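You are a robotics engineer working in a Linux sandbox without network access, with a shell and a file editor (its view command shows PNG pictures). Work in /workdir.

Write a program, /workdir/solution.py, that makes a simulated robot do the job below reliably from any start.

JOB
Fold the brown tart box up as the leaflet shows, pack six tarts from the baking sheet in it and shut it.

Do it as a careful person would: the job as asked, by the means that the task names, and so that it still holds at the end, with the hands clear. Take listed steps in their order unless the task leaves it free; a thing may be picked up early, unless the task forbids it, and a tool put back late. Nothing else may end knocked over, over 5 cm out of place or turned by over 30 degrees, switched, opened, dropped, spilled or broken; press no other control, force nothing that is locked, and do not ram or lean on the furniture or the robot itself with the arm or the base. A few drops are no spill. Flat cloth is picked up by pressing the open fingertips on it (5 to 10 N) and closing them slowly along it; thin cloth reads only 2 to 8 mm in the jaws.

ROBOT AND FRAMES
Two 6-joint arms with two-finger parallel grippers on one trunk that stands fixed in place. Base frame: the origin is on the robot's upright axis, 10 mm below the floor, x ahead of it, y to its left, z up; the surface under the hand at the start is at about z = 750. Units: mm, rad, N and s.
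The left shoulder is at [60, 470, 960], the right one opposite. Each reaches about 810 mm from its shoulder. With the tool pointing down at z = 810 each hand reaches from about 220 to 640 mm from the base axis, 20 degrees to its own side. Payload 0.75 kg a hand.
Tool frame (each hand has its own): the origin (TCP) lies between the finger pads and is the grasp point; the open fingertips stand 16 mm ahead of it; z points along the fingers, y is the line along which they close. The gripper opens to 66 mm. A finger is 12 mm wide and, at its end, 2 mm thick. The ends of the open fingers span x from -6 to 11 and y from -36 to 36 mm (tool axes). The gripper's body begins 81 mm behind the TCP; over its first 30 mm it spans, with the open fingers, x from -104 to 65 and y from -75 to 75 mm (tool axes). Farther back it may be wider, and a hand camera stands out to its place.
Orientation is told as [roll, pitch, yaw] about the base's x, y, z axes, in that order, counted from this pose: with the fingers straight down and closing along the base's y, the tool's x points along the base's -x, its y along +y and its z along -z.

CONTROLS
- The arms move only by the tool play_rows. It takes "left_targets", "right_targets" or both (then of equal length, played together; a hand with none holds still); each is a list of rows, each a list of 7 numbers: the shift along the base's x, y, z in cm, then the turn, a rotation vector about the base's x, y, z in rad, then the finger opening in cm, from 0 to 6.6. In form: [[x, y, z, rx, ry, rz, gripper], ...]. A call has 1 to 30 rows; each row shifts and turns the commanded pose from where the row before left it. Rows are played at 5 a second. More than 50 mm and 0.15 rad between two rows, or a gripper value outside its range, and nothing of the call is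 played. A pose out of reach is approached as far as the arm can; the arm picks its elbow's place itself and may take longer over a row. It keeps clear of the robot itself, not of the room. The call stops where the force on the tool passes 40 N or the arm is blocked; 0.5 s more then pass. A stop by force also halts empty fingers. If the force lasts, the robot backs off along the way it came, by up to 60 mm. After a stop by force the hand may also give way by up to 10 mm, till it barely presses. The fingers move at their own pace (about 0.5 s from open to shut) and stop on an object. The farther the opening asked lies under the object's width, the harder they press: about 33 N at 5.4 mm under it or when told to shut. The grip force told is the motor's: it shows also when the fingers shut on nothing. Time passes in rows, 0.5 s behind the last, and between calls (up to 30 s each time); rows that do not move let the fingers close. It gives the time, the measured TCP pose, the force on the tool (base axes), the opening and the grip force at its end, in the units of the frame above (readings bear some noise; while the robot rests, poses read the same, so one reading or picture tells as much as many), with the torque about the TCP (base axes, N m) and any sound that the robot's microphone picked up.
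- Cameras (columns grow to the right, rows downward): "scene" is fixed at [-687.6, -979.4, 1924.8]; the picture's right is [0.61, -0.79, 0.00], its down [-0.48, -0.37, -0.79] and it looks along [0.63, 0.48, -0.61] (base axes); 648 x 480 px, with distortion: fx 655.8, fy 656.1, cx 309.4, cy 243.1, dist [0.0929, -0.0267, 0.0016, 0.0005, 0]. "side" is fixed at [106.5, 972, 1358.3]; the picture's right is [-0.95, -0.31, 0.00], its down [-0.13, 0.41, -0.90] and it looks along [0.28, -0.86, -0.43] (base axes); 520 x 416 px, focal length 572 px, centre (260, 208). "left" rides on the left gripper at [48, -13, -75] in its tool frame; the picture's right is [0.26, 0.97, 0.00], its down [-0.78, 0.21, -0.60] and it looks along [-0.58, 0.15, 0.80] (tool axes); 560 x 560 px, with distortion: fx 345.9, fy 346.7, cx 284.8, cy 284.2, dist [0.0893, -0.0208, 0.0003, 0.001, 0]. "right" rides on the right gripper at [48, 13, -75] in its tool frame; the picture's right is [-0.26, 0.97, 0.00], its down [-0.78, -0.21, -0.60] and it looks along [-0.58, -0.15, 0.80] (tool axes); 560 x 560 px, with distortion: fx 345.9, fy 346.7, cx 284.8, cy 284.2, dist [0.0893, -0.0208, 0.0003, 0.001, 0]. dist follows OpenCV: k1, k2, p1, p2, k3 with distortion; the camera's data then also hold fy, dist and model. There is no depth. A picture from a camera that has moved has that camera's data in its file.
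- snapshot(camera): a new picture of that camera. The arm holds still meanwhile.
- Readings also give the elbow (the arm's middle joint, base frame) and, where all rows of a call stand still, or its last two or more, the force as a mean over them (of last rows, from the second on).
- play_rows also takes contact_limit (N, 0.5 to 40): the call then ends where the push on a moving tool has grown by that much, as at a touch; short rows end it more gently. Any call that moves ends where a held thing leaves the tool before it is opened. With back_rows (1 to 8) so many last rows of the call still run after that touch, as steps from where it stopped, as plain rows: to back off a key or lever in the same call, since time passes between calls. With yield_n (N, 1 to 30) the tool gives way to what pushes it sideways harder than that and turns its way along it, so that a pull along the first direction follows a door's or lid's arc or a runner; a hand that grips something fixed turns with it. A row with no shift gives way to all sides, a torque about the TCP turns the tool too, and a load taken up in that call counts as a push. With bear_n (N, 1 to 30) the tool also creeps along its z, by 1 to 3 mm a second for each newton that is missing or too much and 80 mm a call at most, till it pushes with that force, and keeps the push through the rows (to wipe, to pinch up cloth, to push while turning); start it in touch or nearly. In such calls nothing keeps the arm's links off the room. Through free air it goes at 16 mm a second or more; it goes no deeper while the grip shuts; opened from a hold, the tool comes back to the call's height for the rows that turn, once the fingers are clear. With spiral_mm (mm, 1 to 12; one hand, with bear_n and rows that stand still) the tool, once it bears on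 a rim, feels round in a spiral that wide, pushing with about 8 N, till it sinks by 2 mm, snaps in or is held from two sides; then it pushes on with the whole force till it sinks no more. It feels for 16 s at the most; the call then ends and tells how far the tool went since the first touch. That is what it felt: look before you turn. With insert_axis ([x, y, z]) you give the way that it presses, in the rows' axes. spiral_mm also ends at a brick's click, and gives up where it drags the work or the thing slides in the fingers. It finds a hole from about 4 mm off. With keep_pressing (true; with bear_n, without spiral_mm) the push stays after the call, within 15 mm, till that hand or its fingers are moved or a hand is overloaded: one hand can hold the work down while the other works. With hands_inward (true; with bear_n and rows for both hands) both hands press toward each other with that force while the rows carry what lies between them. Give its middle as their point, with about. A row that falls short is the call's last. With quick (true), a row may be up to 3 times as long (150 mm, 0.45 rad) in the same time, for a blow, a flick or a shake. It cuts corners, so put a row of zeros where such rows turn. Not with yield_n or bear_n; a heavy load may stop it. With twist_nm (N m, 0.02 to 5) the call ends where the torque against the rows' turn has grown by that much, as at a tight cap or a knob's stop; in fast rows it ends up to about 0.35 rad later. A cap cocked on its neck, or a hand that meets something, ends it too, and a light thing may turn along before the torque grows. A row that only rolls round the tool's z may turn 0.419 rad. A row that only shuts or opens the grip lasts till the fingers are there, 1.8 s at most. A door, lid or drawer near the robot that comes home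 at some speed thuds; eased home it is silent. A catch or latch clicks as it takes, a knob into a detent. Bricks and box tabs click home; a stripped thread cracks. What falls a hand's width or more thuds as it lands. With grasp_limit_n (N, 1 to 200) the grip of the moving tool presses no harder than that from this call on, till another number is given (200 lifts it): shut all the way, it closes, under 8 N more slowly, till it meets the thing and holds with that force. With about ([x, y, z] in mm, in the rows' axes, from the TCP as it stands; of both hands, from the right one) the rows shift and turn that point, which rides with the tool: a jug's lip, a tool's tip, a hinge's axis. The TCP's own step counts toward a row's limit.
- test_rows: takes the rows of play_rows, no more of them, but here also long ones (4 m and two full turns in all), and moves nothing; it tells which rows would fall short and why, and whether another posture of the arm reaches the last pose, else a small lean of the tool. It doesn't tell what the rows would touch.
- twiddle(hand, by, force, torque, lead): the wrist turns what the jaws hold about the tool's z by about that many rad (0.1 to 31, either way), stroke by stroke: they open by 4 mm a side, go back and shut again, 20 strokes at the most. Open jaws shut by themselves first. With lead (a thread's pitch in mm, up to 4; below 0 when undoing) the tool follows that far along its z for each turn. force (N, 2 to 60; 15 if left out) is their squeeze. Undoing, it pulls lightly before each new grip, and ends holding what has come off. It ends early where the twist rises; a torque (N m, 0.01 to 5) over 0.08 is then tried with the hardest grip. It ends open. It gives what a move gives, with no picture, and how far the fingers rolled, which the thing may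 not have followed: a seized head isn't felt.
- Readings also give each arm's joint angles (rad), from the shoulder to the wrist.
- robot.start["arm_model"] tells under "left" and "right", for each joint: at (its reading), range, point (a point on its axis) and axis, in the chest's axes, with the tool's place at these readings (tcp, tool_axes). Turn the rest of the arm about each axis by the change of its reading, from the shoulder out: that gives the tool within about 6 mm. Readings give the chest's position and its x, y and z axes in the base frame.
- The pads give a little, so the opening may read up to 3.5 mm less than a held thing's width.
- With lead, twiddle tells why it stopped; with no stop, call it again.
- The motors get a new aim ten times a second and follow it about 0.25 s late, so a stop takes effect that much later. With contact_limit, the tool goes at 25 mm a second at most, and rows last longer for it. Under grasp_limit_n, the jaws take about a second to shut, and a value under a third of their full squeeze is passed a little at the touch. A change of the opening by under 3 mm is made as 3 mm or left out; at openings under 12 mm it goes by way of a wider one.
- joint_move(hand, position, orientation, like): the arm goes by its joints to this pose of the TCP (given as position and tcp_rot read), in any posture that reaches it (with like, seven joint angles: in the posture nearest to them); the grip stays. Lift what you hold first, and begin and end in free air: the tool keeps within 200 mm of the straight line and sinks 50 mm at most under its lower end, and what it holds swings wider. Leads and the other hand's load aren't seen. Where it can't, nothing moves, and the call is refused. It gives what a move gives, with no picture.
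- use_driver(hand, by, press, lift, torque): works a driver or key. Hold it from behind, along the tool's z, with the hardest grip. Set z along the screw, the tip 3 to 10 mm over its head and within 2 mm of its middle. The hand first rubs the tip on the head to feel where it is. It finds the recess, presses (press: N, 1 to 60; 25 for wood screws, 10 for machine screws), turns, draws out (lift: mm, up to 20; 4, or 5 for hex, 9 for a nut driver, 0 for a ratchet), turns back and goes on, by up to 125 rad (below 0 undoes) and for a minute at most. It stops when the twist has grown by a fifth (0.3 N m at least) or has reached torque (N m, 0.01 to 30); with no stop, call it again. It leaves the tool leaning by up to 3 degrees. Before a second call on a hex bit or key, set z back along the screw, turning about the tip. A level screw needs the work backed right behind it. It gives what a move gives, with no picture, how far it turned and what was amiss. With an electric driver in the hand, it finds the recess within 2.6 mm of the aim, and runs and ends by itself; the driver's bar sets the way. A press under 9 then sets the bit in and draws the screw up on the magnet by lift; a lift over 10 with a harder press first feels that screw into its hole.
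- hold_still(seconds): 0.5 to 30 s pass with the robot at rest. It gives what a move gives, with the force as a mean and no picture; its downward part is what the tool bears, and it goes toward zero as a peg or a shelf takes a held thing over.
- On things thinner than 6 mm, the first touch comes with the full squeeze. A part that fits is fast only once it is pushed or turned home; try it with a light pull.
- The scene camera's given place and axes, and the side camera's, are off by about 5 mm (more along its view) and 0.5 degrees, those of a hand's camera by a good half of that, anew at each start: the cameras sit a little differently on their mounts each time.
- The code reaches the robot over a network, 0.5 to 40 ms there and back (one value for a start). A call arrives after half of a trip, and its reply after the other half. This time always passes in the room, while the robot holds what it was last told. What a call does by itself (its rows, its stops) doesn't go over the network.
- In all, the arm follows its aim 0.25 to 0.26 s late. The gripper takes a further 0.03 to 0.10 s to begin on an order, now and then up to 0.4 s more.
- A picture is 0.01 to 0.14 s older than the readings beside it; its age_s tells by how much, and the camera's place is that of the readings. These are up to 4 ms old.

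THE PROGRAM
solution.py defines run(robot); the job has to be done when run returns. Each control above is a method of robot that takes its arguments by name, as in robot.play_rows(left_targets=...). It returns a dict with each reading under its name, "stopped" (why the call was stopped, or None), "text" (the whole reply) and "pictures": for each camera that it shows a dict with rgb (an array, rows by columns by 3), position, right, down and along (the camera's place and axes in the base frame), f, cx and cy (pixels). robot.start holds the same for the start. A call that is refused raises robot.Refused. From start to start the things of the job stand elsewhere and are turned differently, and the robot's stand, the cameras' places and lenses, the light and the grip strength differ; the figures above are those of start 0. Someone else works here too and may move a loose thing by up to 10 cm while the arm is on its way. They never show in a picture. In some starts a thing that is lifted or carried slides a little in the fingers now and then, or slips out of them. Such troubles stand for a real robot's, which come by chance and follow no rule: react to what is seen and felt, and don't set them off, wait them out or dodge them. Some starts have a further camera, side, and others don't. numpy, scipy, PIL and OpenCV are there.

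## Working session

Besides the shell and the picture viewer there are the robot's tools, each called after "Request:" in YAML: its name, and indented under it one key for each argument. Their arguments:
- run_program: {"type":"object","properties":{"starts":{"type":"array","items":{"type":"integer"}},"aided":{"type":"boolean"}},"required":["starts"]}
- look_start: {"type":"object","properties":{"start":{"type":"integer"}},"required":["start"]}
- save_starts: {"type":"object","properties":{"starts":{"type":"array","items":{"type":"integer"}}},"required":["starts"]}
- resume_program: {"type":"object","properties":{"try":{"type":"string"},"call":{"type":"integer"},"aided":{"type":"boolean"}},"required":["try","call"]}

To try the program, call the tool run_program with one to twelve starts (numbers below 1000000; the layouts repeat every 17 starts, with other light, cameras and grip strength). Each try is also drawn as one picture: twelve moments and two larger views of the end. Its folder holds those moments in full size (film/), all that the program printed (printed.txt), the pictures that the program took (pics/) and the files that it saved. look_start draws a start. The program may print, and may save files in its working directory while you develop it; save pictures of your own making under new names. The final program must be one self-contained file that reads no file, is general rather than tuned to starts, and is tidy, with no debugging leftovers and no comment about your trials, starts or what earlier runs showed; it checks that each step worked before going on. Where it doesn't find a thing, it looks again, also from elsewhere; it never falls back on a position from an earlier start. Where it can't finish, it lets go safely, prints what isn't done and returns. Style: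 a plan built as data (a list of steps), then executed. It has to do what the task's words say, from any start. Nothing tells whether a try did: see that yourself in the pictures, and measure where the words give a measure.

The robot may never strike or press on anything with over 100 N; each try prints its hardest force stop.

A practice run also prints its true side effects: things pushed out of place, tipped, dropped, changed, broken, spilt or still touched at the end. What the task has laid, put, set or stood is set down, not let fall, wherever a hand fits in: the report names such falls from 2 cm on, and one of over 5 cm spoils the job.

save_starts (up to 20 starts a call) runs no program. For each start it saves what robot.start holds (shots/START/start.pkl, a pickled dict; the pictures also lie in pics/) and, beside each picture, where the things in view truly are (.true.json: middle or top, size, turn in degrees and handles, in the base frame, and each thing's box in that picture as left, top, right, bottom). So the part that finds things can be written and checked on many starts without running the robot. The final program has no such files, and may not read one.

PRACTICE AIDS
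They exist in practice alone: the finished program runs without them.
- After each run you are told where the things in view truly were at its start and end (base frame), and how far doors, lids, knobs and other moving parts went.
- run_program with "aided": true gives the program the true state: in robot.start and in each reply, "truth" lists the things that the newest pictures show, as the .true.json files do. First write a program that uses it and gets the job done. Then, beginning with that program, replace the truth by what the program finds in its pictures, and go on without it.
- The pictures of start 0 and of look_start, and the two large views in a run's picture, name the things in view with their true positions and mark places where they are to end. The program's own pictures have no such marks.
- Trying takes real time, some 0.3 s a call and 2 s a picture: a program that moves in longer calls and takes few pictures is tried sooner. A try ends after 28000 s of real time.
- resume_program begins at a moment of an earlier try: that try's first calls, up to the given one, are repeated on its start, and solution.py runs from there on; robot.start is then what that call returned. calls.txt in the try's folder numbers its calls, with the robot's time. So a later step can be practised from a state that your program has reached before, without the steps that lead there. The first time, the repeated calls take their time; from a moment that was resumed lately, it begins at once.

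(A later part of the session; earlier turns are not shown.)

```bash
cd /workdir && ls src dev | head -100 && wc -l src/* && cat src/f_folds.py
```

```text
dev:
S.py
V.npy
ba.py
cal.py
cam.py
det.sh
dry.py
e1.py
e10.py
e11.py
e12.py
e13.py
e14.py
e15.py
e16.py
e17.py
e18.py
e19.py
e2.py
e20.py
e21.py
e3.py
e4.py
e5.py
e6.py
e7.py
e8.py
e9.py
ed.py
fit0.py
fits12.pkl
fits13.pkl
fits5.pkl
fits7.pkl
fl.py
fs.py
half.json
hinges.py
kfit.py
kfit2.py
kin.py
last.sh
lib.py
lib0.py
lib1.py
lib2.py
lp.py
mk.sh
mk2.sh
mkcal.py
mont.py
mosaic.npy
mosaic.py
p_arm.py
p_box.py
p_dev.py
p_fold.py
plot.py
r1.py
r2.py
r3.py
r4.py
r5.py
r6.py
s.sh
sfit.py
sfit2.py
st.py
sum.py
t1.py
t10.py
t2.py
t3.py
t4.py
t5.py
t6.py
t7.py
t8.py
t9.py
tips.py
top.py
v.py
x1.py
x10.py
x11.py
x12.py
x13.py
x14.py
x15.py
x16.py
x17.py
x18.py
x2.py
x3.py
x4.py
x5.py
x6.py
x7.py
x8.py
   311 src/a_arm.py
   121 src/b_box.py
   260 src/c_see.py
    68 src/d_room.py
   172 src/e_bench.py
   430 src/f_folds.py
   185 src/g_work.py
   207 src/h_tarts.py
    55 src/i_plan.py
    83 src/z_dev.py
  1892 total


# ---------------------------------------------------------------- how the hands fold card

TOE_IN, START_TILT, FLAT, SLIDING = 5.5, -3.0, 7.0, 60.0
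OPEN, PRESS, FIRM_PRESS, SETTING_TIME = 65.5, 20.0, 24.0, 3.0
LEANING_OVER = ((-3.2, 0.55), (-2.9, 0.7), (-2.5, 0.9), (-1.6, 1), (0, 1))
FRONT, WALL, WALL_TOP, INNER_WALL, LID = 81.6, 51.1, 6.7, 47.4, 153.0
CORRECTING, TOUCHING = (-1, -1, 0), (0, 0, 1)


@dataclass
class Move:
    """What one hand does next."""
    hand: str
    poses: list                 # in the box's frame
    speed: float = 0            # mm a row; at 0 the hand finds its own way
    squeeze: float = 200
    dwell: float = 0            # seconds to wait afterwards
    gap: float = None           # only the jaws move, to this opening
    glance: dict = None         # check the box's place afterwards, with the folds as they are by then
    heed: tuple = (0, 0, 0)     # how the later poses follow what the hand is off its last one
    when: callable = None       # a condition on what the hand has felt


@dataclass
class Felt:
    """What a hand has felt in its moves so far, in the box's frame."""
    offset: np.ndarray
    miss: np.ndarray = None
    fingertips: tuple = ()
    gap: float = 0
    clicks: int = 0


def provided(condition, *moves):
    """Moves that are done only if the condition is met when the first of them is due."""
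    return [replace(move, when=condition) for move in moves]


def as_long_as(condition, groups):
    """Groups of moves; the condition is checked anew before each."""
    return [move for group in groups for move in provided(lambda felt: condition(felt), *group)]


def on_table(felt):
    """Whether the lower fingertip still stands on the table, with the other one over the card."""
    lower, upper = np.sort(np.array(felt.fingertips)[..., 2]).T
    return upper[-1] - lower[-1] > (3.2 if lower[-1] > lower.min() + 0.4 else 1.6)


def jaws(hand, gap, squeeze=200, dwell=0):
    return Move(hand, [], 40, squeeze, dwell, gap)


def by_finger(tip, R, gap, other, press=0.0):
    """The pose with one fingertip bearing at `tip`, and the other one off it in the direction `other`."""
    half = np.sign(R[:, 1] @ other) * gap / 2
    return Pose(tip + half * R[:, 1], R, gap, -press * Z, -half)


def rising(outward, angle):
    return cos(angle) * heading(outward) + sin(angle) * Z


def chain(x, outward, *links):
    """The end of a chain of (fold, length) links that begins at the floor's front or back crease."""
    folds, lengths = zip(*links)
    return vec(x, FRONT * sin(outward), CARD / 2) + lengths @ np.array([rising(outward, a) for a in np.cumsum(folds)])


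@dataclass
class Stroke:
    """One finger bears on the card inside a crease; the other takes the face's edge up and over as the hand leans in."""
    crease: tuple
    outward: float
    length: float
    start: float                # the face's fold now
    inside: float               # how far inside the crease the finger bears, if the jaws open so wide
    knee: tuple = (0, 0, 0)     # a short face in between: its length, its fold, the most that the face bends against it
    overhang: float = 0         # room for what stands up beyond the face's edge
    steepest: float = 45        # the hand's greatest tilt
    farthest: float = 180       # the greatest fold that the pushing finger may feel
    press: float = PRESS

    def __post_init__(self):
        self.crease, self.out = vec(*self.crease, 0), heading(self.outward)
        inside, self.inside = self.inside, 0
        out, self.height = np.maximum(self.edge(self.start, 0), (-self.length, 0))
        self.under = min(0.148 * self.height + 3.5, 0.5 * self.height)
        self.outside = max(out + 5 - self.under, 9)
        self.inside = min(inside, OPEN - self.outside)

    def axes(self, tilt):
        return tool((self.outward + 90) % 180, tilt, self.outward)

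    def foot(self, angle, tilt):
        """The face's inner edge from the bearing fingertip: outward, and up."""
        length, fold, bend = self.knee
        fold = max(fold, angle - bend)
        return self.inside + length * cos(fold), length * sin(fold) - CARD / 2 - 2 * sin(max(tilt, 0))

    def edge(self, angle, tilt):
        """The face's outer edge from the bearing fingertip: across the jaws, and up along the fingers."""
        out, high = self.foot(angle, tilt)
        out += self.length * cos(angle) + CARD / 2 * sin(angle)
        high += self.length * sin(angle) - CARD / 2 * cos(angle)
        return out * cos(tilt) + high * sin(tilt), high * cos(tilt) - out * sin(tilt)

    def gap(self, angle, tilt):
        if angle < 90 + tilt - TOE_IN:
            across, along = self.edge(angle, tilt)
            return across - along * sin(TOE_IN)
        out, high = self.foot(angle, tilt)
        return (CARD / 2 + out * sin(angle) - high * cos(angle)) / sin(angle - tilt)

    def pose(self, tilt, gap, press=0.0, slack=0.0, leaning=1.0):
        tip = self.crease - self.inside * self.out + (CARD - 0.3 + 2 * sin(max(tilt, 0))) * Z
        pose = by_finger(tip, self.axes(tilt), gap, self.out)
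        return replace(pose, gap=gap - slack, force=-press * (Z + 0.15 * (leaning > 0) * self.out), lever=leaning * pose.lever)

    def following(self, pairs, press):
        return [self.pose(tilt, self.gap(angle, tilt), press) for angle, tilt in pairs]

    def lifting(self, goal):
        """Pairs of fold angle and tilt at which the edge stays put on the pad."""
        held, pairs = self.edge(self.start, START_TILT)[1], [(self.start, START_TILT)]
        while pairs[-1][0] < min(goal, pairs[-1][1] + SLIDING):
            angle = min(pairs[-1][0] + 6, goal)
            tilt = min(np.arange(START_TILT, 60, 0.25), key=lambda t: abs(self.edge(angle, t)[1] - held))
            if tilt > self.steepest:
                break
            pairs.append((angle, tilt))
        return pairs

    def closing(self, first, leaning, goal):
        """The pairs that follow once the edge can slide on the pad; at last the fingertip pushes the face."""
        pairs, radius = [], self.length - 19
        if first - leaning < SLIDING or first >= goal:
            return pairs
        for angle in np.linspace(first, goal, int((goal - first) / 6) + 2)[1:]:
            upright = max(angle, 90)
            tilt = np.degrees(np.arctan2(radius * sin(upright) - CARD / 2 * (1 + cos(upright)) + 2,
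                                         self.inside + radius * cos(upright)))
            tilt = leaning + min(1, (angle - first) / min(30, goal - first)) * (min(tilt, self.steepest) - leaning)
            across, along = self.edge(angle, tilt)
            if across + along * sin(TOE_IN) < 2:
                break
            pairs.append((angle, tilt))
        return pairs

    def descent(self):
        gap = self.inside + self.outside
        down = self.pose(START_TILT, gap, leaning=0)
        wide = down.moved((self.under + self.overhang - (66 - gap) / 2 * (self.start > 45)) * self.out,
                          gap=66 if self.start > 45 else gap)
        return [Move("right", [wide.up(max(75, self.height + 45))], glance={}),
                Move("right", [wide.up(max(7, self.height / 2))], 10),
                Move("right", [down.up(2), down, replace(down, force=-6 * Z)], 3, heed=TOUCHING)]

    def pinched(self, angle, tilt, slack, leaning=1.0):
        """A pose of a lift; the jaws may close by `slack`, though not till a finger slides onto the crease."""
        room = (self.inside - 2.4) * cos(tilt) if self.inside > 4 and self.start >= FLAT else slack
        press = np.interp(tilt, (14, 28, 45), (FIRM_PRESS if self.start < 12 else self.press, self.press - 2, self.press - 4))
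        slack *= np.clip((SLIDING - angle + tilt) / 25, 0, 1)
        return self.pose(tilt, self.gap(angle, tilt), press, min(room, slack), leaning)

    def pinching(self, pairs):
        """A face that lies low is pinched edgewise, lightly, so that it comes up with the leaning hand."""
        slack, squeeze = (9, 9) if self.start < 12 else (6, 7)
        self.inside, self.crease = self.inside - 2, self.crease - self.out
        gap = self.gap(self.start, START_TILT)
        bearing = [self.pose(START_TILT, gap, press, leaning=share) for press, share in ((6, 0), (6, 0), (self.press, 0.3))]
        leaning = [self.pinched(self.start, tilt, slack, share) for tilt, share in LEANING_OVER]
        return [Move("right", bearing, 4, 9), Move("right", leaning + [self.pinched(*pair, slack) for pair in pairs[1:]], 15, squeeze)]

    def picking(self, goal):
        """For a flat face the hand stands on its outer finger beside the edge, and leans over to the inner one
        till the outer only just leaves the table. Then the jaws close, and the hand lifts slowly while it pushes inward."""
        self.inside = OPEN - self.length if self.overhang else 0.55 * (OPEN - self.length)
        self.crease = self.crease - min(self.overhang, 2) * self.out
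        down = by_finger(self.crease + (OPEN - self.inside) * self.out, self.axes(-5.5), OPEN, -self.out, 7)
        wide, pairs = down.moved(1.5 * self.overhang * self.out), self.lifting(goal)
        leaning = [self.pose(-4 + 0.5 * k, OPEN, FIRM_PRESS, leaning=min(1, 0.45 + 0.15 * k)) for k in range(11)]
        lift = [self.pinched(angle, np.interp(angle, *zip(*pairs)), 9).moved(-min(1 + angle / 3, 5) * self.out)
                for angle in np.linspace(self.start + 2, pairs[-1][0], 40)]
        return [Move("right", [wide.up(75)], glance={}), Move("right", [wide.up(18)], 10),
                Move("right", [wide.up(9), down.up(8)], 3, heed=CORRECTING),
                Move("right", [down.up(4), down.up(0), down], 3, heed=TOUCHING),
                *[Move("right", [self.pose(-4.5, OPEN, press, leaning=0.3)], 4) for press in (17, FIRM_PRESS - 2)],
                *as_long_as(on_table, [[Move("right", [pose], 15, 11)] for pose in leaning]),
                jaws("right", self.inside + self.length - 9, 14, 0.5), Move("right", lift, 15, 14), *self.release(pairs)]

    def pushing(self, pairs):
        return [Move("right", [self.pose(START_TILT, self.inside + self.outside, self.press)], 4), *self.stages(pairs)]

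    def gives(self, felt):
        """Whether the face may be pushed on: the hand is not forced up, and the fold has not gone too far."""
        tip = max(felt.fingertips[-1], key=lambda tip: tip[2]) - self.crease
        return felt.miss[2] < 4 and np.degrees(np.arctan2(tip[2] - CARD / 2, tip @ self.out)) < self.farthest

    def stages(self, pairs):
        """Push the face over in short moves; near the end, only for as long as it gives."""
        early = self.following([pair for pair in pairs if pair[0] <= 147], self.press)
        late = self.following(pairs[len(early):], self.press)
        return ([Move("right", early[first:first + 2], 6) for first in range(0, len(early), 2)]
                + as_long_as(self.gives, [[Move("right", [pose], 6)] for pose in late]))

    def release(self, pairs):
        """Hold the fold till it has set, then let it spring back without dragging on it."""
        last, tilt = pairs[-1]
        back = Move("right", [self.pose(tilt, min(66, self.gap(last, tilt) + wider), 7) for wider in (3, 12)], 4, 8)
        if last > 145:
            back = Move("right", self.following([pair for pair in pairs[::-1] if 110 < pair[0] < 142][::2], 8), 4)
        tilt = max(tilt, 30)
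        return [Move("right", [], 1, dwell=SETTING_TIME), back,
                Move("right", [self.pose(tilt / 2, 66, 4), self.pose(0.4 * tilt, 66).up(10), self.pose(0, 66).up(75)], 11)]

    def moves(self, goal):
        if self.start < FLAT:
            return self.picking(goal)
        moves, pairs = self.descent(), self.lifting(goal)
        rest = self.closing(*pairs[-1], goal)
        moves += self.pinching(pairs) + self.stages(rest) if self.start < 45 else self.pushing(pairs[1:] + rest)
        return moves + self.release(pairs + rest)


def fold_face(angles, name, goal, inside, farthest=180):
    """A face that falls just short after a full stroke is folded a little farther."""
    panel, start = PANELS[name], max(angles[name], 0)
    return Stroke(panel.crease, panel.outward, panel.length, start, inside, farthest=farthest + max(start - 76, 0)).moves(goal)


def break_wall_top(angles):
    """Lift the inner wall's edge, with the bearing finger behind both creases of the wall top."""
    edge = chain(0, 90, (0, WALL), (angles["wall top"], WALL_TOP), (angles["inner wall"], INNER_WALL))
    start = np.degrees(np.arctan2(edge[2] - CARD / 2, edge[1] - FRONT - WALL))
    return Stroke(PANELS["wall top"].crease, 90, WALL_TOP + INNER_WALL, max(start, 0), 12).moves(80)


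def break_inner_wall(angles):
    """Lift the inner wall's edge while the bearing finger keeps the wall top flat."""
    start = angles["wall top"] + angles["inner wall"] - 12
    return Stroke(PANELS["inner wall"].crease, 90, INNER_WALL, max(start, 8), 0.5).moves(70)


def curl(angles, bend, upright, goal, inside):
    """Draw the inner wall over the front wall, so that both creases of the wall top give."""
    stroke = Stroke(PANELS["wall top"].crease, 90, INNER_WALL, angles["wall top"] + angles["inner wall"], inside,
                    (WALL_TOP, angles["wall top"], bend))
    pairs = stroke.lifting(goal)
    first, leaning = pairs[-1]
    upright = max(first + 1, upright)
    pairs += [(angle, np.interp(angle, (first, upright, goal), (leaning, max(leaning, min(upright - 84.5, 24)), 47)))
              for angle in np.linspace(first, goal, int((goal - first) / 6) + 2)[1:]]
    return stroke.descent() + stroke.pushing(pairs) + stroke.release(pairs)


def front_stroke(angles, x=0, **manner):
    length = WALL + CARD / 2 + WALL_TOP * cos(angles["wall top"])
    return Stroke((x, FRONT), 90, length, max(angles["front wall"], 0), 26, **manner)


def raise_front(angles):
    overhang = INNER_WALL * cos(angles["front wall"] + angles["wall top"] + angles["inner wall"])
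    return front_stroke(angles, overhang=max(overhang, 0) + 7 * (angles["front wall"] < FLAT)).moves(90)


def fold_ear(angles, name):
    """One finger bears on the floor like the leg of a compass; the other sweeps the ear round."""
    hinge = vec(*PANELS[name].crease, 0)
    side, end = np.sign(hinge[:2])

    def pose(sweep, gap, press=PRESS + 1):
        toward = end * (90 + side * sweep)
        return by_finger(hinge + vec(-20 * side, -39 * end, CARD), tool(side * end * sweep, 6, toward), gap, heading(toward), press)

    path = np.array([(-65, 66), (-45, 66), (-18, 66), (0, 58), (14, 44), (30, 30), (46, 18), (62, 6)])
    down, free = pose(*path[0], 0), pose(0, 58, 5)
    return [Move("right", [down.up(110)], glance={}), Move("right", [down.up(6)], 10), Move("right", [down, pose(*path[0])], 3),
            *[Move("right", [pose(*step) for step in np.linspace(a, b, 4)[1:]], 9) for a, b in zip(path, path[1:])],
            Move("right", [], 1, dwell=SETTING_TIME),
            Move("right", [pose(46, 20), pose(30, 33), pose(14, 47), free, free.up(6), free.up(90)], 14)]


def side_grip(name):
    return Pose(vec(*PANELS[name].crease, CARD / 2) + 22 * rising(PANELS[name].outward, 91), tool(90, 1, PANELS[name].outward), 45)


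def straighten(angles, name, shift=None):
    """Hold a side upright by its faces, and with `shift` carry the box along the table by it."""
    here = side_grip(name)
    there = shift.place(here) if shift else here
    return [Move("right", [here.up(60)], glance={}), Move("right", [here.up(35), here], 8), jaws("right", 0, 20),
            Move("right", [replace(there, gap=0)], 10, 20, dwell=1), jaws("right", 45), Move("right", [there, there.up(60)], 15)]


def drag(x, y, shift):
    """Slide the flat blank with the open fingertips."""
    here = Pose(vec(x, y, CARD), tool(20), 66, -12 * Z)
    there = here.moved(shift.origin + 10 * unit(shift.origin))
    return [Move("right", [here.up(70)], glance={}), Move("right", [here.up(3)], 12), Move("right", [here.up(0), here], 4),
            Move("right", [there], 8), Move("right", [there.up(0), there.up(70)], 12)]


def capping(x, y, z, gap, tilt=45, press=0):
    return by_finger(vec(x, y, z), tool(0, tilt, -90), gap, Y, press)


def straddling(folds, depth, tilt=0, gap=None):
    """One fingertip on the inner wall, `depth` mm from its crease; the other finger outside the front wall."""
    tip = chain(62, 90, *zip((*folds, -90), (WALL, WALL_TOP, depth, CARD / 2)))
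    width = FRONT + CARD / 2 - tip[1]
    gap = gap or width + max(0, sin(tilt - TOE_IN)) * (50 - tip[2] - sin(tilt) * width / 2)
    return by_finger(tip, tool(0, tilt, 90) @ turn(Y, 10), gap, Y)


def on_wall_top(x, y, z, press):
    return Pose(vec(x, y, z), tool(20, 54, -70), 0, -press * Z)


def tabs_out(felt):
    """Whether the inner wall is down between the jaws, though its tabs have not both clicked."""
    return felt.clicks < 2 and felt.gap < 20


def roll_over(angles):
    """The right hand stands the front wall up, the left keeps it there, the right curls the inner wall into its slots.
    If the tabs do not click, the left hand presses the wall's top down while the right nips it again."""
    if angles["front wall"] < 26:
        return raise_front(angles)
    standing = front_stroke(angles, 12, steepest=39, press=17).moves(88)[:-3]
    last = [pose for move in standing for pose in move.poses][-1]
    opened = by_finger(last.p + last.lever * last.R[:, 1], last.R, 66, Y, 5)
    hold, press, above = on_wall_top(-72, 54, 52, 14), on_wall_top(-55, 71, 54, 24), straddling((84, 85, 28), 36, gap=58)
    curling = [straddling(*step) for step in (((88, 90, 45), 35, 4), ((90, 92, 55), 37, 10), ((90, 95, 63), 42, 12),
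                                              ((90, 88, 76), 42, 12), ((90, 80, 91), 42, 11), ((90, 70, 110), 42, 9))]
    nip, ease = jaws("right", 0, dwell=1.5), Move("right", [replace(curling[-1], gap=17)] * 3, 6)
    leave = Move("left", [hold.up(22), hold.up(47).moved(65 * Y), hold.up(92).moved(vec(-50, 165, 0))], 10)
    return [Move("left", [hold.up(140).moved(vec(-25, 145, 0))]), *standing,
            Move("left", [hold.up(62), hold.up(27)], 12), Move("left", [hold.up(3), hold], 4),
            Move("right", [replace(last, force=-5 * Z, gap=min(last.gap + 8, 66))], 6, 8),
            Move("right", [opened, opened.up(3), opened.up(3).back(70), opened.up(70).back(90)], 10),
            Move("right", [above.up(70)], 25, glance={"front wall": 85, "wall top": 70, "inner wall": 40}),
            Move("right", [above.up(5), straddling((84, 88, 38), 36, gap=41)], 6), leave,
            *[Move("right", [pose], 4) for pose in curling], nip, ease,
            *provided(tabs_out, nip, Move("left", [press.up(40), press.up(18)], 12), Move("left", [press.up(3), press], 4, dwell=1), ease),
            *as_long_as(tabs_out, [(nip, ease)] * 3), *provided(tabs_out, Move("left", [press.up(10)], 6), leave),
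            Move("right", [*curling[-2::-1], above.up(5)], 6), Move("right", [above.up(15, gap=66), above.up(90, gap=66)], 12)]


def held_by_front(moves):
    grip = Pose(vec(-50, FRONT - CARD, 18), tool(0), 40)
    return [Move("left", [grip.up(90)], glance={}), Move("left", [grip], 10), jaws("left", 0), *moves,
            jaws("left", 40), Move("left", [grip.up(70)], 15)]


def iron_ear(angles, name):
    """Push a back ear nearly flat against its side, so that it stays clear of the back wall."""
    side = np.sign(PANELS[name].crease[0])

    def behind(fold, room=0):
        normal = vec(side * cos(fold), -sin(fold), 0)
        return Pose(vec(*PANELS[name].crease, 34) + 4.5 * Y + 28 * vec(-side * sin(fold), -cos(fold), 0)
                    + (CARD / 2 + room + np.abs(normal) @ [11, 9, 0]) * normal, tool(0, 16, 90), 0)

    start = behind(min(angles[name], 80), 8)
    return held_by_front([
        Move("right", [start.up(80)]),
        Move("right", [start.up(30), start, *map(behind, range(80, 171, 10))], 8, dwell=SETTING_TIME),
        Move("right", [*map(behind, range(160, 89, -20)), behind(85, 4), behind(85, 4).up(90)], 14)])


def on_lid(x, back, lid, along, depth=-CARD / 2):
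    return chain(x, -90, (back, WALL), (lid, along), (90, depth))


def raise_back(angles):
    """Take the far wing by its faces and turn the back wall up with it."""
    def wing(fold, gap=0):
        return Pose(on_lid(PANELS["far wing"].crease[0], fold, 0, 70, 22), tool(90, fold - 40, -90), gap)

    start = max(angles["back wall"], 0)
    first, last = wing(start, 40), wing(30, 36)
    return held_by_front([
        Move("right", [first.back(60).up(40)], glance={}), Move("right", [first.back(60), first], 10), jaws("right", 0, 12),
        Move("right", [wing(fold) for fold in np.linspace(start, 76, 8)], 8, 12, SETTING_TIME),
        Move("right", [wing(60), wing(45), wing(30)], 8, 12), jaws("right", 36),
        Move("right", [last.back(70), last.back(70).up(50)], 12)])


def shut_lid(angles):
    """The right hand pushes the lid over; the left tucks the flap in and presses the lid home."""
    def pusher(back, lid, along=125):
        steep = max(back + lid, 81)
        return Pose(on_lid(55, back, lid, LID) - (LID - along) * rising(-90, steep)
                    + (2.5 if steep < 150 else 1.5) * rising(-90, steep - 90), tool(0, 30, 90), 0)

    def tucker(ajar, flap, along=28, room=0):
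        top = on_lid(-50, 90, 90 - ajar, 126)
        span = chain(-50, -90, (90, WALL), (90 - ajar, LID), (flap, along), (-90, CARD / 2 + room)) - top
        return capping(*top, np.linalg.norm(span), np.degrees(np.arctan2(-span[2], span[1])))

    def presser(ajar, gap, tilt, press=0):
        return capping(*on_lid(-50, 90, 90 - ajar, 126), gap, tilt, press)

    back, lid, flap = angles["back wall"], angles["lid"], min(angles["flap"], 70)
    if lid < 20:
        way = ((22, 0), (35, 0), (45, 0), (55, 0), (65, 3), (78, 5), (88, 8), (89, 20), (89, 32), (89, 42), (90, 52), (90, 59))
    else:
        way = ((back - 6, lid - 5, 14), (60, 48, 14), (75, 48, 14), (91, 50, 14), (91, 56, 30), (91, 59, 70), (90, 60, 115))
    pushing = [pusher(*step) for step in way]
    stop, backing = Pose(vec(-45, 76, 56), tool(0, 45, -90), 0), Pose(vec(-50, -85, 14), tool(0, 35, 90), 0)
    behind, over, home = pushing[0].moved(-25 * Y), tucker(21, flap, room=6), presser(0, 60, 2)
    return [Move("left", [stop.up(60, gap=66)], glance={}), Move("left", [stop.up(25), stop.up(3), replace(stop, force=-12 * Z)], 6),
            Move("right", [behind.up(130)]), Move("right", [behind, pushing[0]], 10),
            *[Move("right", pushing[k:k + 4], 8) for k in range(1, len(pushing), 4)],
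            Move("left", [stop.moved(vec(0, 8, 6)), stop.moved(vec(0, 90, 40), gap=66)], 12),
            Move("right", [pusher(90, 69, 110)], 6), Move("left", [], 1, glance={"back wall": 90, "lid": 69}),
            Move("left", [over.moved(vec(0, 80, 40)), over.up(25), over], 10), Move("left", [tucker(20, flap + 5)], 6),
            Move("right", [pusher(90, 69, 110).up(20)], 6),
            Move("right", [replace(backing, p=vec(40, -100, 100)), backing.moved(-12 * Y), backing], 10),
            Move("left", [tucker(21, 75), tucker(22, 90), tucker(22, 103), tucker(20, 120)], 4),
            Move("left", [tucker(11, 120, 24)], 4),
            *[Move("left", [tucker(22, more - 12), tucker(22, more), tucker(20, more), tucker(11, more, 24)], 4,
                   when=lambda felt: felt.miss[2] > 6) for more in (132, 144, 156)],
            Move("left", [presser(10, 34, 25), presser(10, 38, 8), presser(8, 50, 2)], 4),
            Move("left", [presser(4, 60, 2), home, presser(-1, 60, 2, 3)], 4, dwell=SETTING_TIME),
            Move("right", [backing.moved(-15 * Y), backing.moved(vec(0, -60, 120), gap=66)], 12),
            Move("left", [home.up(8), home.moved(vec(0, 60, 100))], 8)]
```

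```bash
cd /workdir && cat src/g_work.py src/i_plan.py
```

```text
# ---------------------------------------------------------------- working on the box

ROOMY, TIGHT = 25.0, -4.0


class Folder(Bench):
    """Keeps track of the box, puts it where the hands can work on it, and does the moves."""

    doubted, empty, locked = False, True, ()

    def vantage_points(self, arm, creases):
        """The two poses from which the camera tells most about the box's place and about these creases."""
        columns = [0, 1, 5] + [6 + CREASES.index(name) for name in creases]
        corners = self.box.corners()
        target = np.mean([corners[name].mean(0) for name in ("floor", *creases)], 0)
        options = []
        for x, y, yaw in itertools.product((-130, 0, 130), (-150, 0, 150), (-45, 0, 45, 90, 135)):
            pose = aimed(vec(target[0] + x, target[1] + y, self.room.level + 230), target, yaw)
            if self.comfortable(arm, pose):
                edges = self.foreseen(arm, pose)
                slope = edges.slope[:, columns] * edges.trust[:, None]
                options.append((slope.T @ slope + 0.2 * np.eye(len(columns)), pose))
        pairs = sorted(itertools.combinations(options, 2), key=lambda pair: np.linalg.inv(pair[0][0] + pair[1][0]).diagonal()
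                       @ np.r_[10, 10, 50, np.ones(len(creases))])
        return [pose for _, pose in pairs[0]] if pairs else self.overviews(arm)

    def look(self, outcome):
        """Measure where the box is and how it is folded; search the table for it if it is not where it was."""
        self.park(self.left)
        for needed in (0.76, 0.68, 0.58, 0.48):
            views = list(self.views_from(self.right, self.vantage_points(self.right, outcome)))
            box = measure_box(self.box, views, outcome, self.locked)
            good, total = agreement(box, views)
            self.report(box, views, outcome)  # DEV
            if good > max(needed * total, 40):
                self.box = box
                return
            views += self.views_from(self.right, self.overviews(self.right)[:3])
            places = [measure_box(place, views, outcome, self.locked)
                      for view in views for place in likely_places(self.box, view, count=2)
                      if np.linalg.norm(place.origin - self.box.origin) < 250 and abs(place.yaw - self.box.yaw) < 110]
            found = max(places, key=lambda place: merit(place, views), default=self.box)
            self.box = replace(found, angles=self.box.angles) if merit(found, views) > 0 else self.box
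        raise Failed("the box is not to be seen")

    def glance(self, arm, folds):
        """Whether the hand's camera still shows the box where it is thought to be; take up a small shift."""
        view, expected = self.picture(arm), self.box.folded(folds)
        box = fit_box(expected, [view], dict.fromkeys(expected.bent(self.locked), 3), 12, 2)
        good, total = agreement(box, [view], tolerance=2.5)
        dbg('  glance', self.box.local(box.origin)[:2], round(box.yaw - self.box.yaw, 1), f'{good:.0f}/{total:.0f}', self.off(box))  # DEV
        if good > max(0.5 * total, 30):
            self.box = replace(box, angles=self.box.angles)
        return good > 0.3 * total - 3

    def footing(self, box, outline):
        """How far the box may shift before it meets another thing or hangs over the table's edge."""
        R = turn(Z, box.yaw)
        points, bearing = box.origin + outline @ R.T, box.origin + BEARING_POINTS @ R.T
        return min(self.room.clearance(points) - 5, self.room.at(self.room.from_edge, bearing).min(),
                   box.origin[0] - ROBOT_FRONT - 70)

    def margin(self, moves, box, hopeless=-1000):
        """By how many mm the moves stay within the arms' easy reach and clear of the room, with the box there."""
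        least, postures = ROOMY, {}
        for move in moves:
            arm = self.arms[move.hand]
            for pose in map(box.place, move.poses[:-1][::3] + move.poses[-1:]):
                before = postures[arm] if move.speed else USUAL_POSTURE
                try:
                    postures[arm] = q = arm.solve(pose, before)
                except Unreachable:
                    return -1000
                least = min(least, arm.ease(q), self.clearance(arm, q, pose.gap))
                if move.speed and (q[4] * before[4] < 0 or np.abs(q - before).max() > 2.5):
                    return -1000
                if pose.force[2] < -10:
                    least = min(least, self.room.at(self.room.from_edge, pose.fingertips()).min() - 3,
                                (np.hypot(*(pose.p - arm.shoulder)[:2]) - 265) / 2)
                if least <= hopeless:
                    return least
        return least

    def ways_to(self, place):
        """The ways in which the box can be brought to the place: by a side that stands, or by sliding it."""
        angles, shift = self.box.angles, Box(self.box.local(place.origin), place.yaw - self.box.yaw)
        return ([straighten(angles, name, shift) for name in SIDES if angles[name] > 65]
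                + [drag(*spot, shift) for spot in ((0, -60), (60, 0), (-60, 0)) if not shift.yaw and self.empty])

    def better_place(self, moves, outline, present):
        """The moves that bring the box to the best place for these moves, if that is better than where it is."""
        best, best_place, best_way = present + 3, self.box, None
        passable = min(self.footing(self.box, outline), 0) - 1
        xs, ys, yaws = range(240, 501, 20), range(-420, 61, 30), range(-30, 31, 10)
        for _ in range(2):
            yaws = [self.box.yaw, *yaws] if max(self.box.angles[name] for name in SIDES) > 65 else [self.box.yaw]
            places = [Box(vec(x, y, self.room.level), yaw) for x, y, yaw in itertools.product(xs, ys, yaws)]
            for cost, place in sorted(((self.bother(place), place) for place in places), key=lambda pair: pair[0]):
                score = self.footing(place, outline) - cost
                if score > best and (score := min(score, self.margin(moves, place, best + cost) - cost)) > best:
                    between = [Box(self.box.origin + t * (place.origin - self.box.origin),
                                   self.box.yaw + t * (place.yaw - self.box.yaw)) for t in np.arange(0.1, 1, 0.2)]
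                    room, way = max(((self.margin(way, self.box), way) for way in self.ways_to(place)), key=lambda pair: pair[0])
                    if room > TIGHT and min(self.footing(box, outline) for box in between) > passable:
                        best, best_place, best_way = score, place, way
            xs, ys, yaws = vec(*best_place.origin[:2], best_place.yaw)[:, None] + np.outer((8, 12, 4), (-1, 0, 1))
        dbg('  place', round(present), '->', round(best), best_place.origin[:2], round(best_place.yaw), bool(best_way)); self.aimed_at = best_place  # DEV
        return best_place, best_way

    def bother(self, place):
        return 0.1 * abs(place.yaw) + 0.01 * np.linalg.norm(place.origin - self.box.origin)

    def prepare(self, recipe, creases=()):
        """Bring the box where the recipe's moves can be done, and give these moves."""
        for left in (3, 2, 1, 0):
            moves, outline = recipe(self.box.angles), Box(np.zeros(3), 0, self.box.angles).cloud()
            room = self.margin(moves, self.box)
            present = min(room, self.footing(self.box, outline))
            if present >= 8 or not left:
                break
            place, way = self.better_place(moves, outline, present - self.bother(self.box))
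            if not way:
                break
            self.perform(way)
            self.box = replace(place, angles=self.box.angles)
            self.look({name: self.box.angles[name] for name in creases})
        if room < TIGHT:
            raise Failed("there is no room for the hands")
        return moves

    def do(self, move, felt):
        arm, poses = self.arms[move.hand], [self.box.place(pose.moved(felt.offset)) for pose in move.poses]
        if move.gap is not None:
            poses = [replace(arm.goal, gap=move.gap)] * 2
        if not move.speed:
            self.travel(arm, *poses)
        elif poses:
            self.glide(arm, *poses, speed=move.speed, grasp_limit_n=move.squeeze)
        felt.miss, felt.gap = self.box.local(arm.tips().p) - self.box.local(arm.goal.p), arm.gap
        felt.offset = felt.offset + move.heed * felt.miss
        felt.fingertips += (self.box.local(arm.tips().fingertips()) - felt.offset * Z,)
        self.show(arm, move, felt)  # DEV
        if move.speed and np.linalg.norm(felt.miss) > 22 or felt.offset[2] > 8:
            raise Stopped("the hand is held up")
        if move.dwell:
            self.take(self.robot.hold_still(seconds=move.dwell))
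        if move.glance is not None and not self.glance(arm, move.glance) and not self.doubted:
            self.doubted = True
            raise Stopped("the box has moved")

    def perform(self, moves, aside=0.0):
        """Do the moves; back off if the box is not where it was seen, or if a hand is stopped or held up."""
        self.clicks, called_for, felt = 0, {None: True}, {hand: Felt(aside * (X + Y)) for hand in HANDS}
        try:
            self.park(self.other(self.arms[moves[0].hand]))
            for move in moves:
                self.number = [m is move for m in moves].index(True)  # DEV
                if move.when not in called_for:
                    called_for[move.when] = move.when(replace(felt[move.hand], clicks=self.clicks))
                if called_for[move.when]:
                    self.do(move, felt[move.hand])
            self.doubted = False
        except (Stopped, Unreachable) as why:
            dbg('  !! back off:', repr(why))  # DEV
            self.back_off()

    def lock(self, folds):
        """Take these folds as fixed from now on."""
        self.box, self.locked = self.box.folded(folds), tuple(folds)

    def fold(self, recipe, outcome, counted, wanted, enough, tries):
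        """Repeat the recipe till the counted creases together are folded as far as is wanted, or at last far enough.
        While they stay flat, each try is aimed a little differently."""
        def folded():
            return sum(self.box.angles[name] for name in counted)

        for attempt in range(tries + 3):
            if folded() >= (wanted if attempt < tries else enough):
                return
            self.perform(self.prepare(recipe, outcome), (0, 0, 2.5, -2.5)[attempt % 4] * (folded() < FLAT))
            self.look(outcome)
        if folded() < enough:
            raise Failed("the fold does not hold")


# ---------------------------------------------------------------- the plan

@dataclass
class Step:
    name: str
    action: callable
    details: tuple = ()


def folding(name, outcome, recipe, *details, wanted, enough, tries, counted=None):
    """A step that repeats a recipe till the creases, together, stay folded by so many degrees."""
    return Step(name, Folder.fold, (lambda angles: recipe(angles, *details), outcome, counted or outcome, wanted, enough, tries))


def hood(top, inner):
    return {"wall top": top, "inner wall": inner}


PLAN = [
    Step("find the flat box", Bench.survey),
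    *[folding(f"fold the {side} up", {side: 85}, fold_face, side, 174, 57, 145, wanted=82, enough=78, tries=14) for side in SIDES],
    *[folding(f"fold the {ear} in", {ear: 85}, fold_ear, ear, wanted=74, enough=66, tries=2) for ear in EARS],
    folding("break the wall top's crease", hood(20, 0), break_wall_top, wanted=17, enough=12, tries=7),
    folding("break the inner wall's crease", hood(12, 32), break_inner_wall, wanted=41, enough=26, tries=4),
    folding("bend the inner wall up", hood(40, 32), curl, 60, 80, 126, 22, wanted=58, enough=52, tries=2),
    folding("bend the inner wall over", hood(56, 32), curl, 60, 120, 156, 42, wanted=82, enough=76, tries=2),
    folding("fold the front wall up", {"front wall": 45}, raise_front, wanted=32, enough=28, tries=3),
    *[folding(f"set the {side} upright", {side: 88}, straighten, side, wanted=89, enough=70, tries=1) for side in SIDES[::-1]],
    folding("roll the inner wall over the ears", {"front wall": 90, **hood(84, 96)}, roll_over, wanted=252, enough=252, tries=3),
    Step("take the tray as locked", Folder.lock, (LOCKED_TRAY,)),
    *[folding(f"fold the {wing} up", {wing: 96}, fold_face, wing, 168, 48, wanted=88, enough=82, tries=10) for wing in WINGS],
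    folding("fold the flap up", {"flap": 55}, fold_face, "flap", 100, 26, wanted=48, enough=42, tries=7),
    *[folding(f"press the {ear} in", {ear: 95}, iron_ear, ear, wanted=88, enough=82, tries=2) for ear in EARS[2:]],
    folding("fold the back wall up", {"back wall": 32}, raise_back, wanted=18, enough=14, tries=2),
    Step("pack six tarts", Packer.pack),
    folding("shut the lid", {"back wall": 90, "lid": 90, "flap": 88}, shut_lid, wanted=174, enough=174, tries=3,
            counted=("back wall", "lid")),
]


def run(robot):
    worker = Packer(robot)
    troubles = (Failed, Stopped, Unreachable, robot.Refused)
    for number, step in enumerate(PLAN):
        try:
            step.action(worker, *step.details)
        except troubles as why:
            print(f"Could not {step.name}: {why}. Not done:", "; ".join(each.name for each in PLAN[number:]))
            break
    else:
        print("The box is folded up, holds six tarts and is shut.")
    with contextlib.suppress(*troubles):
        worker.back_off()
```

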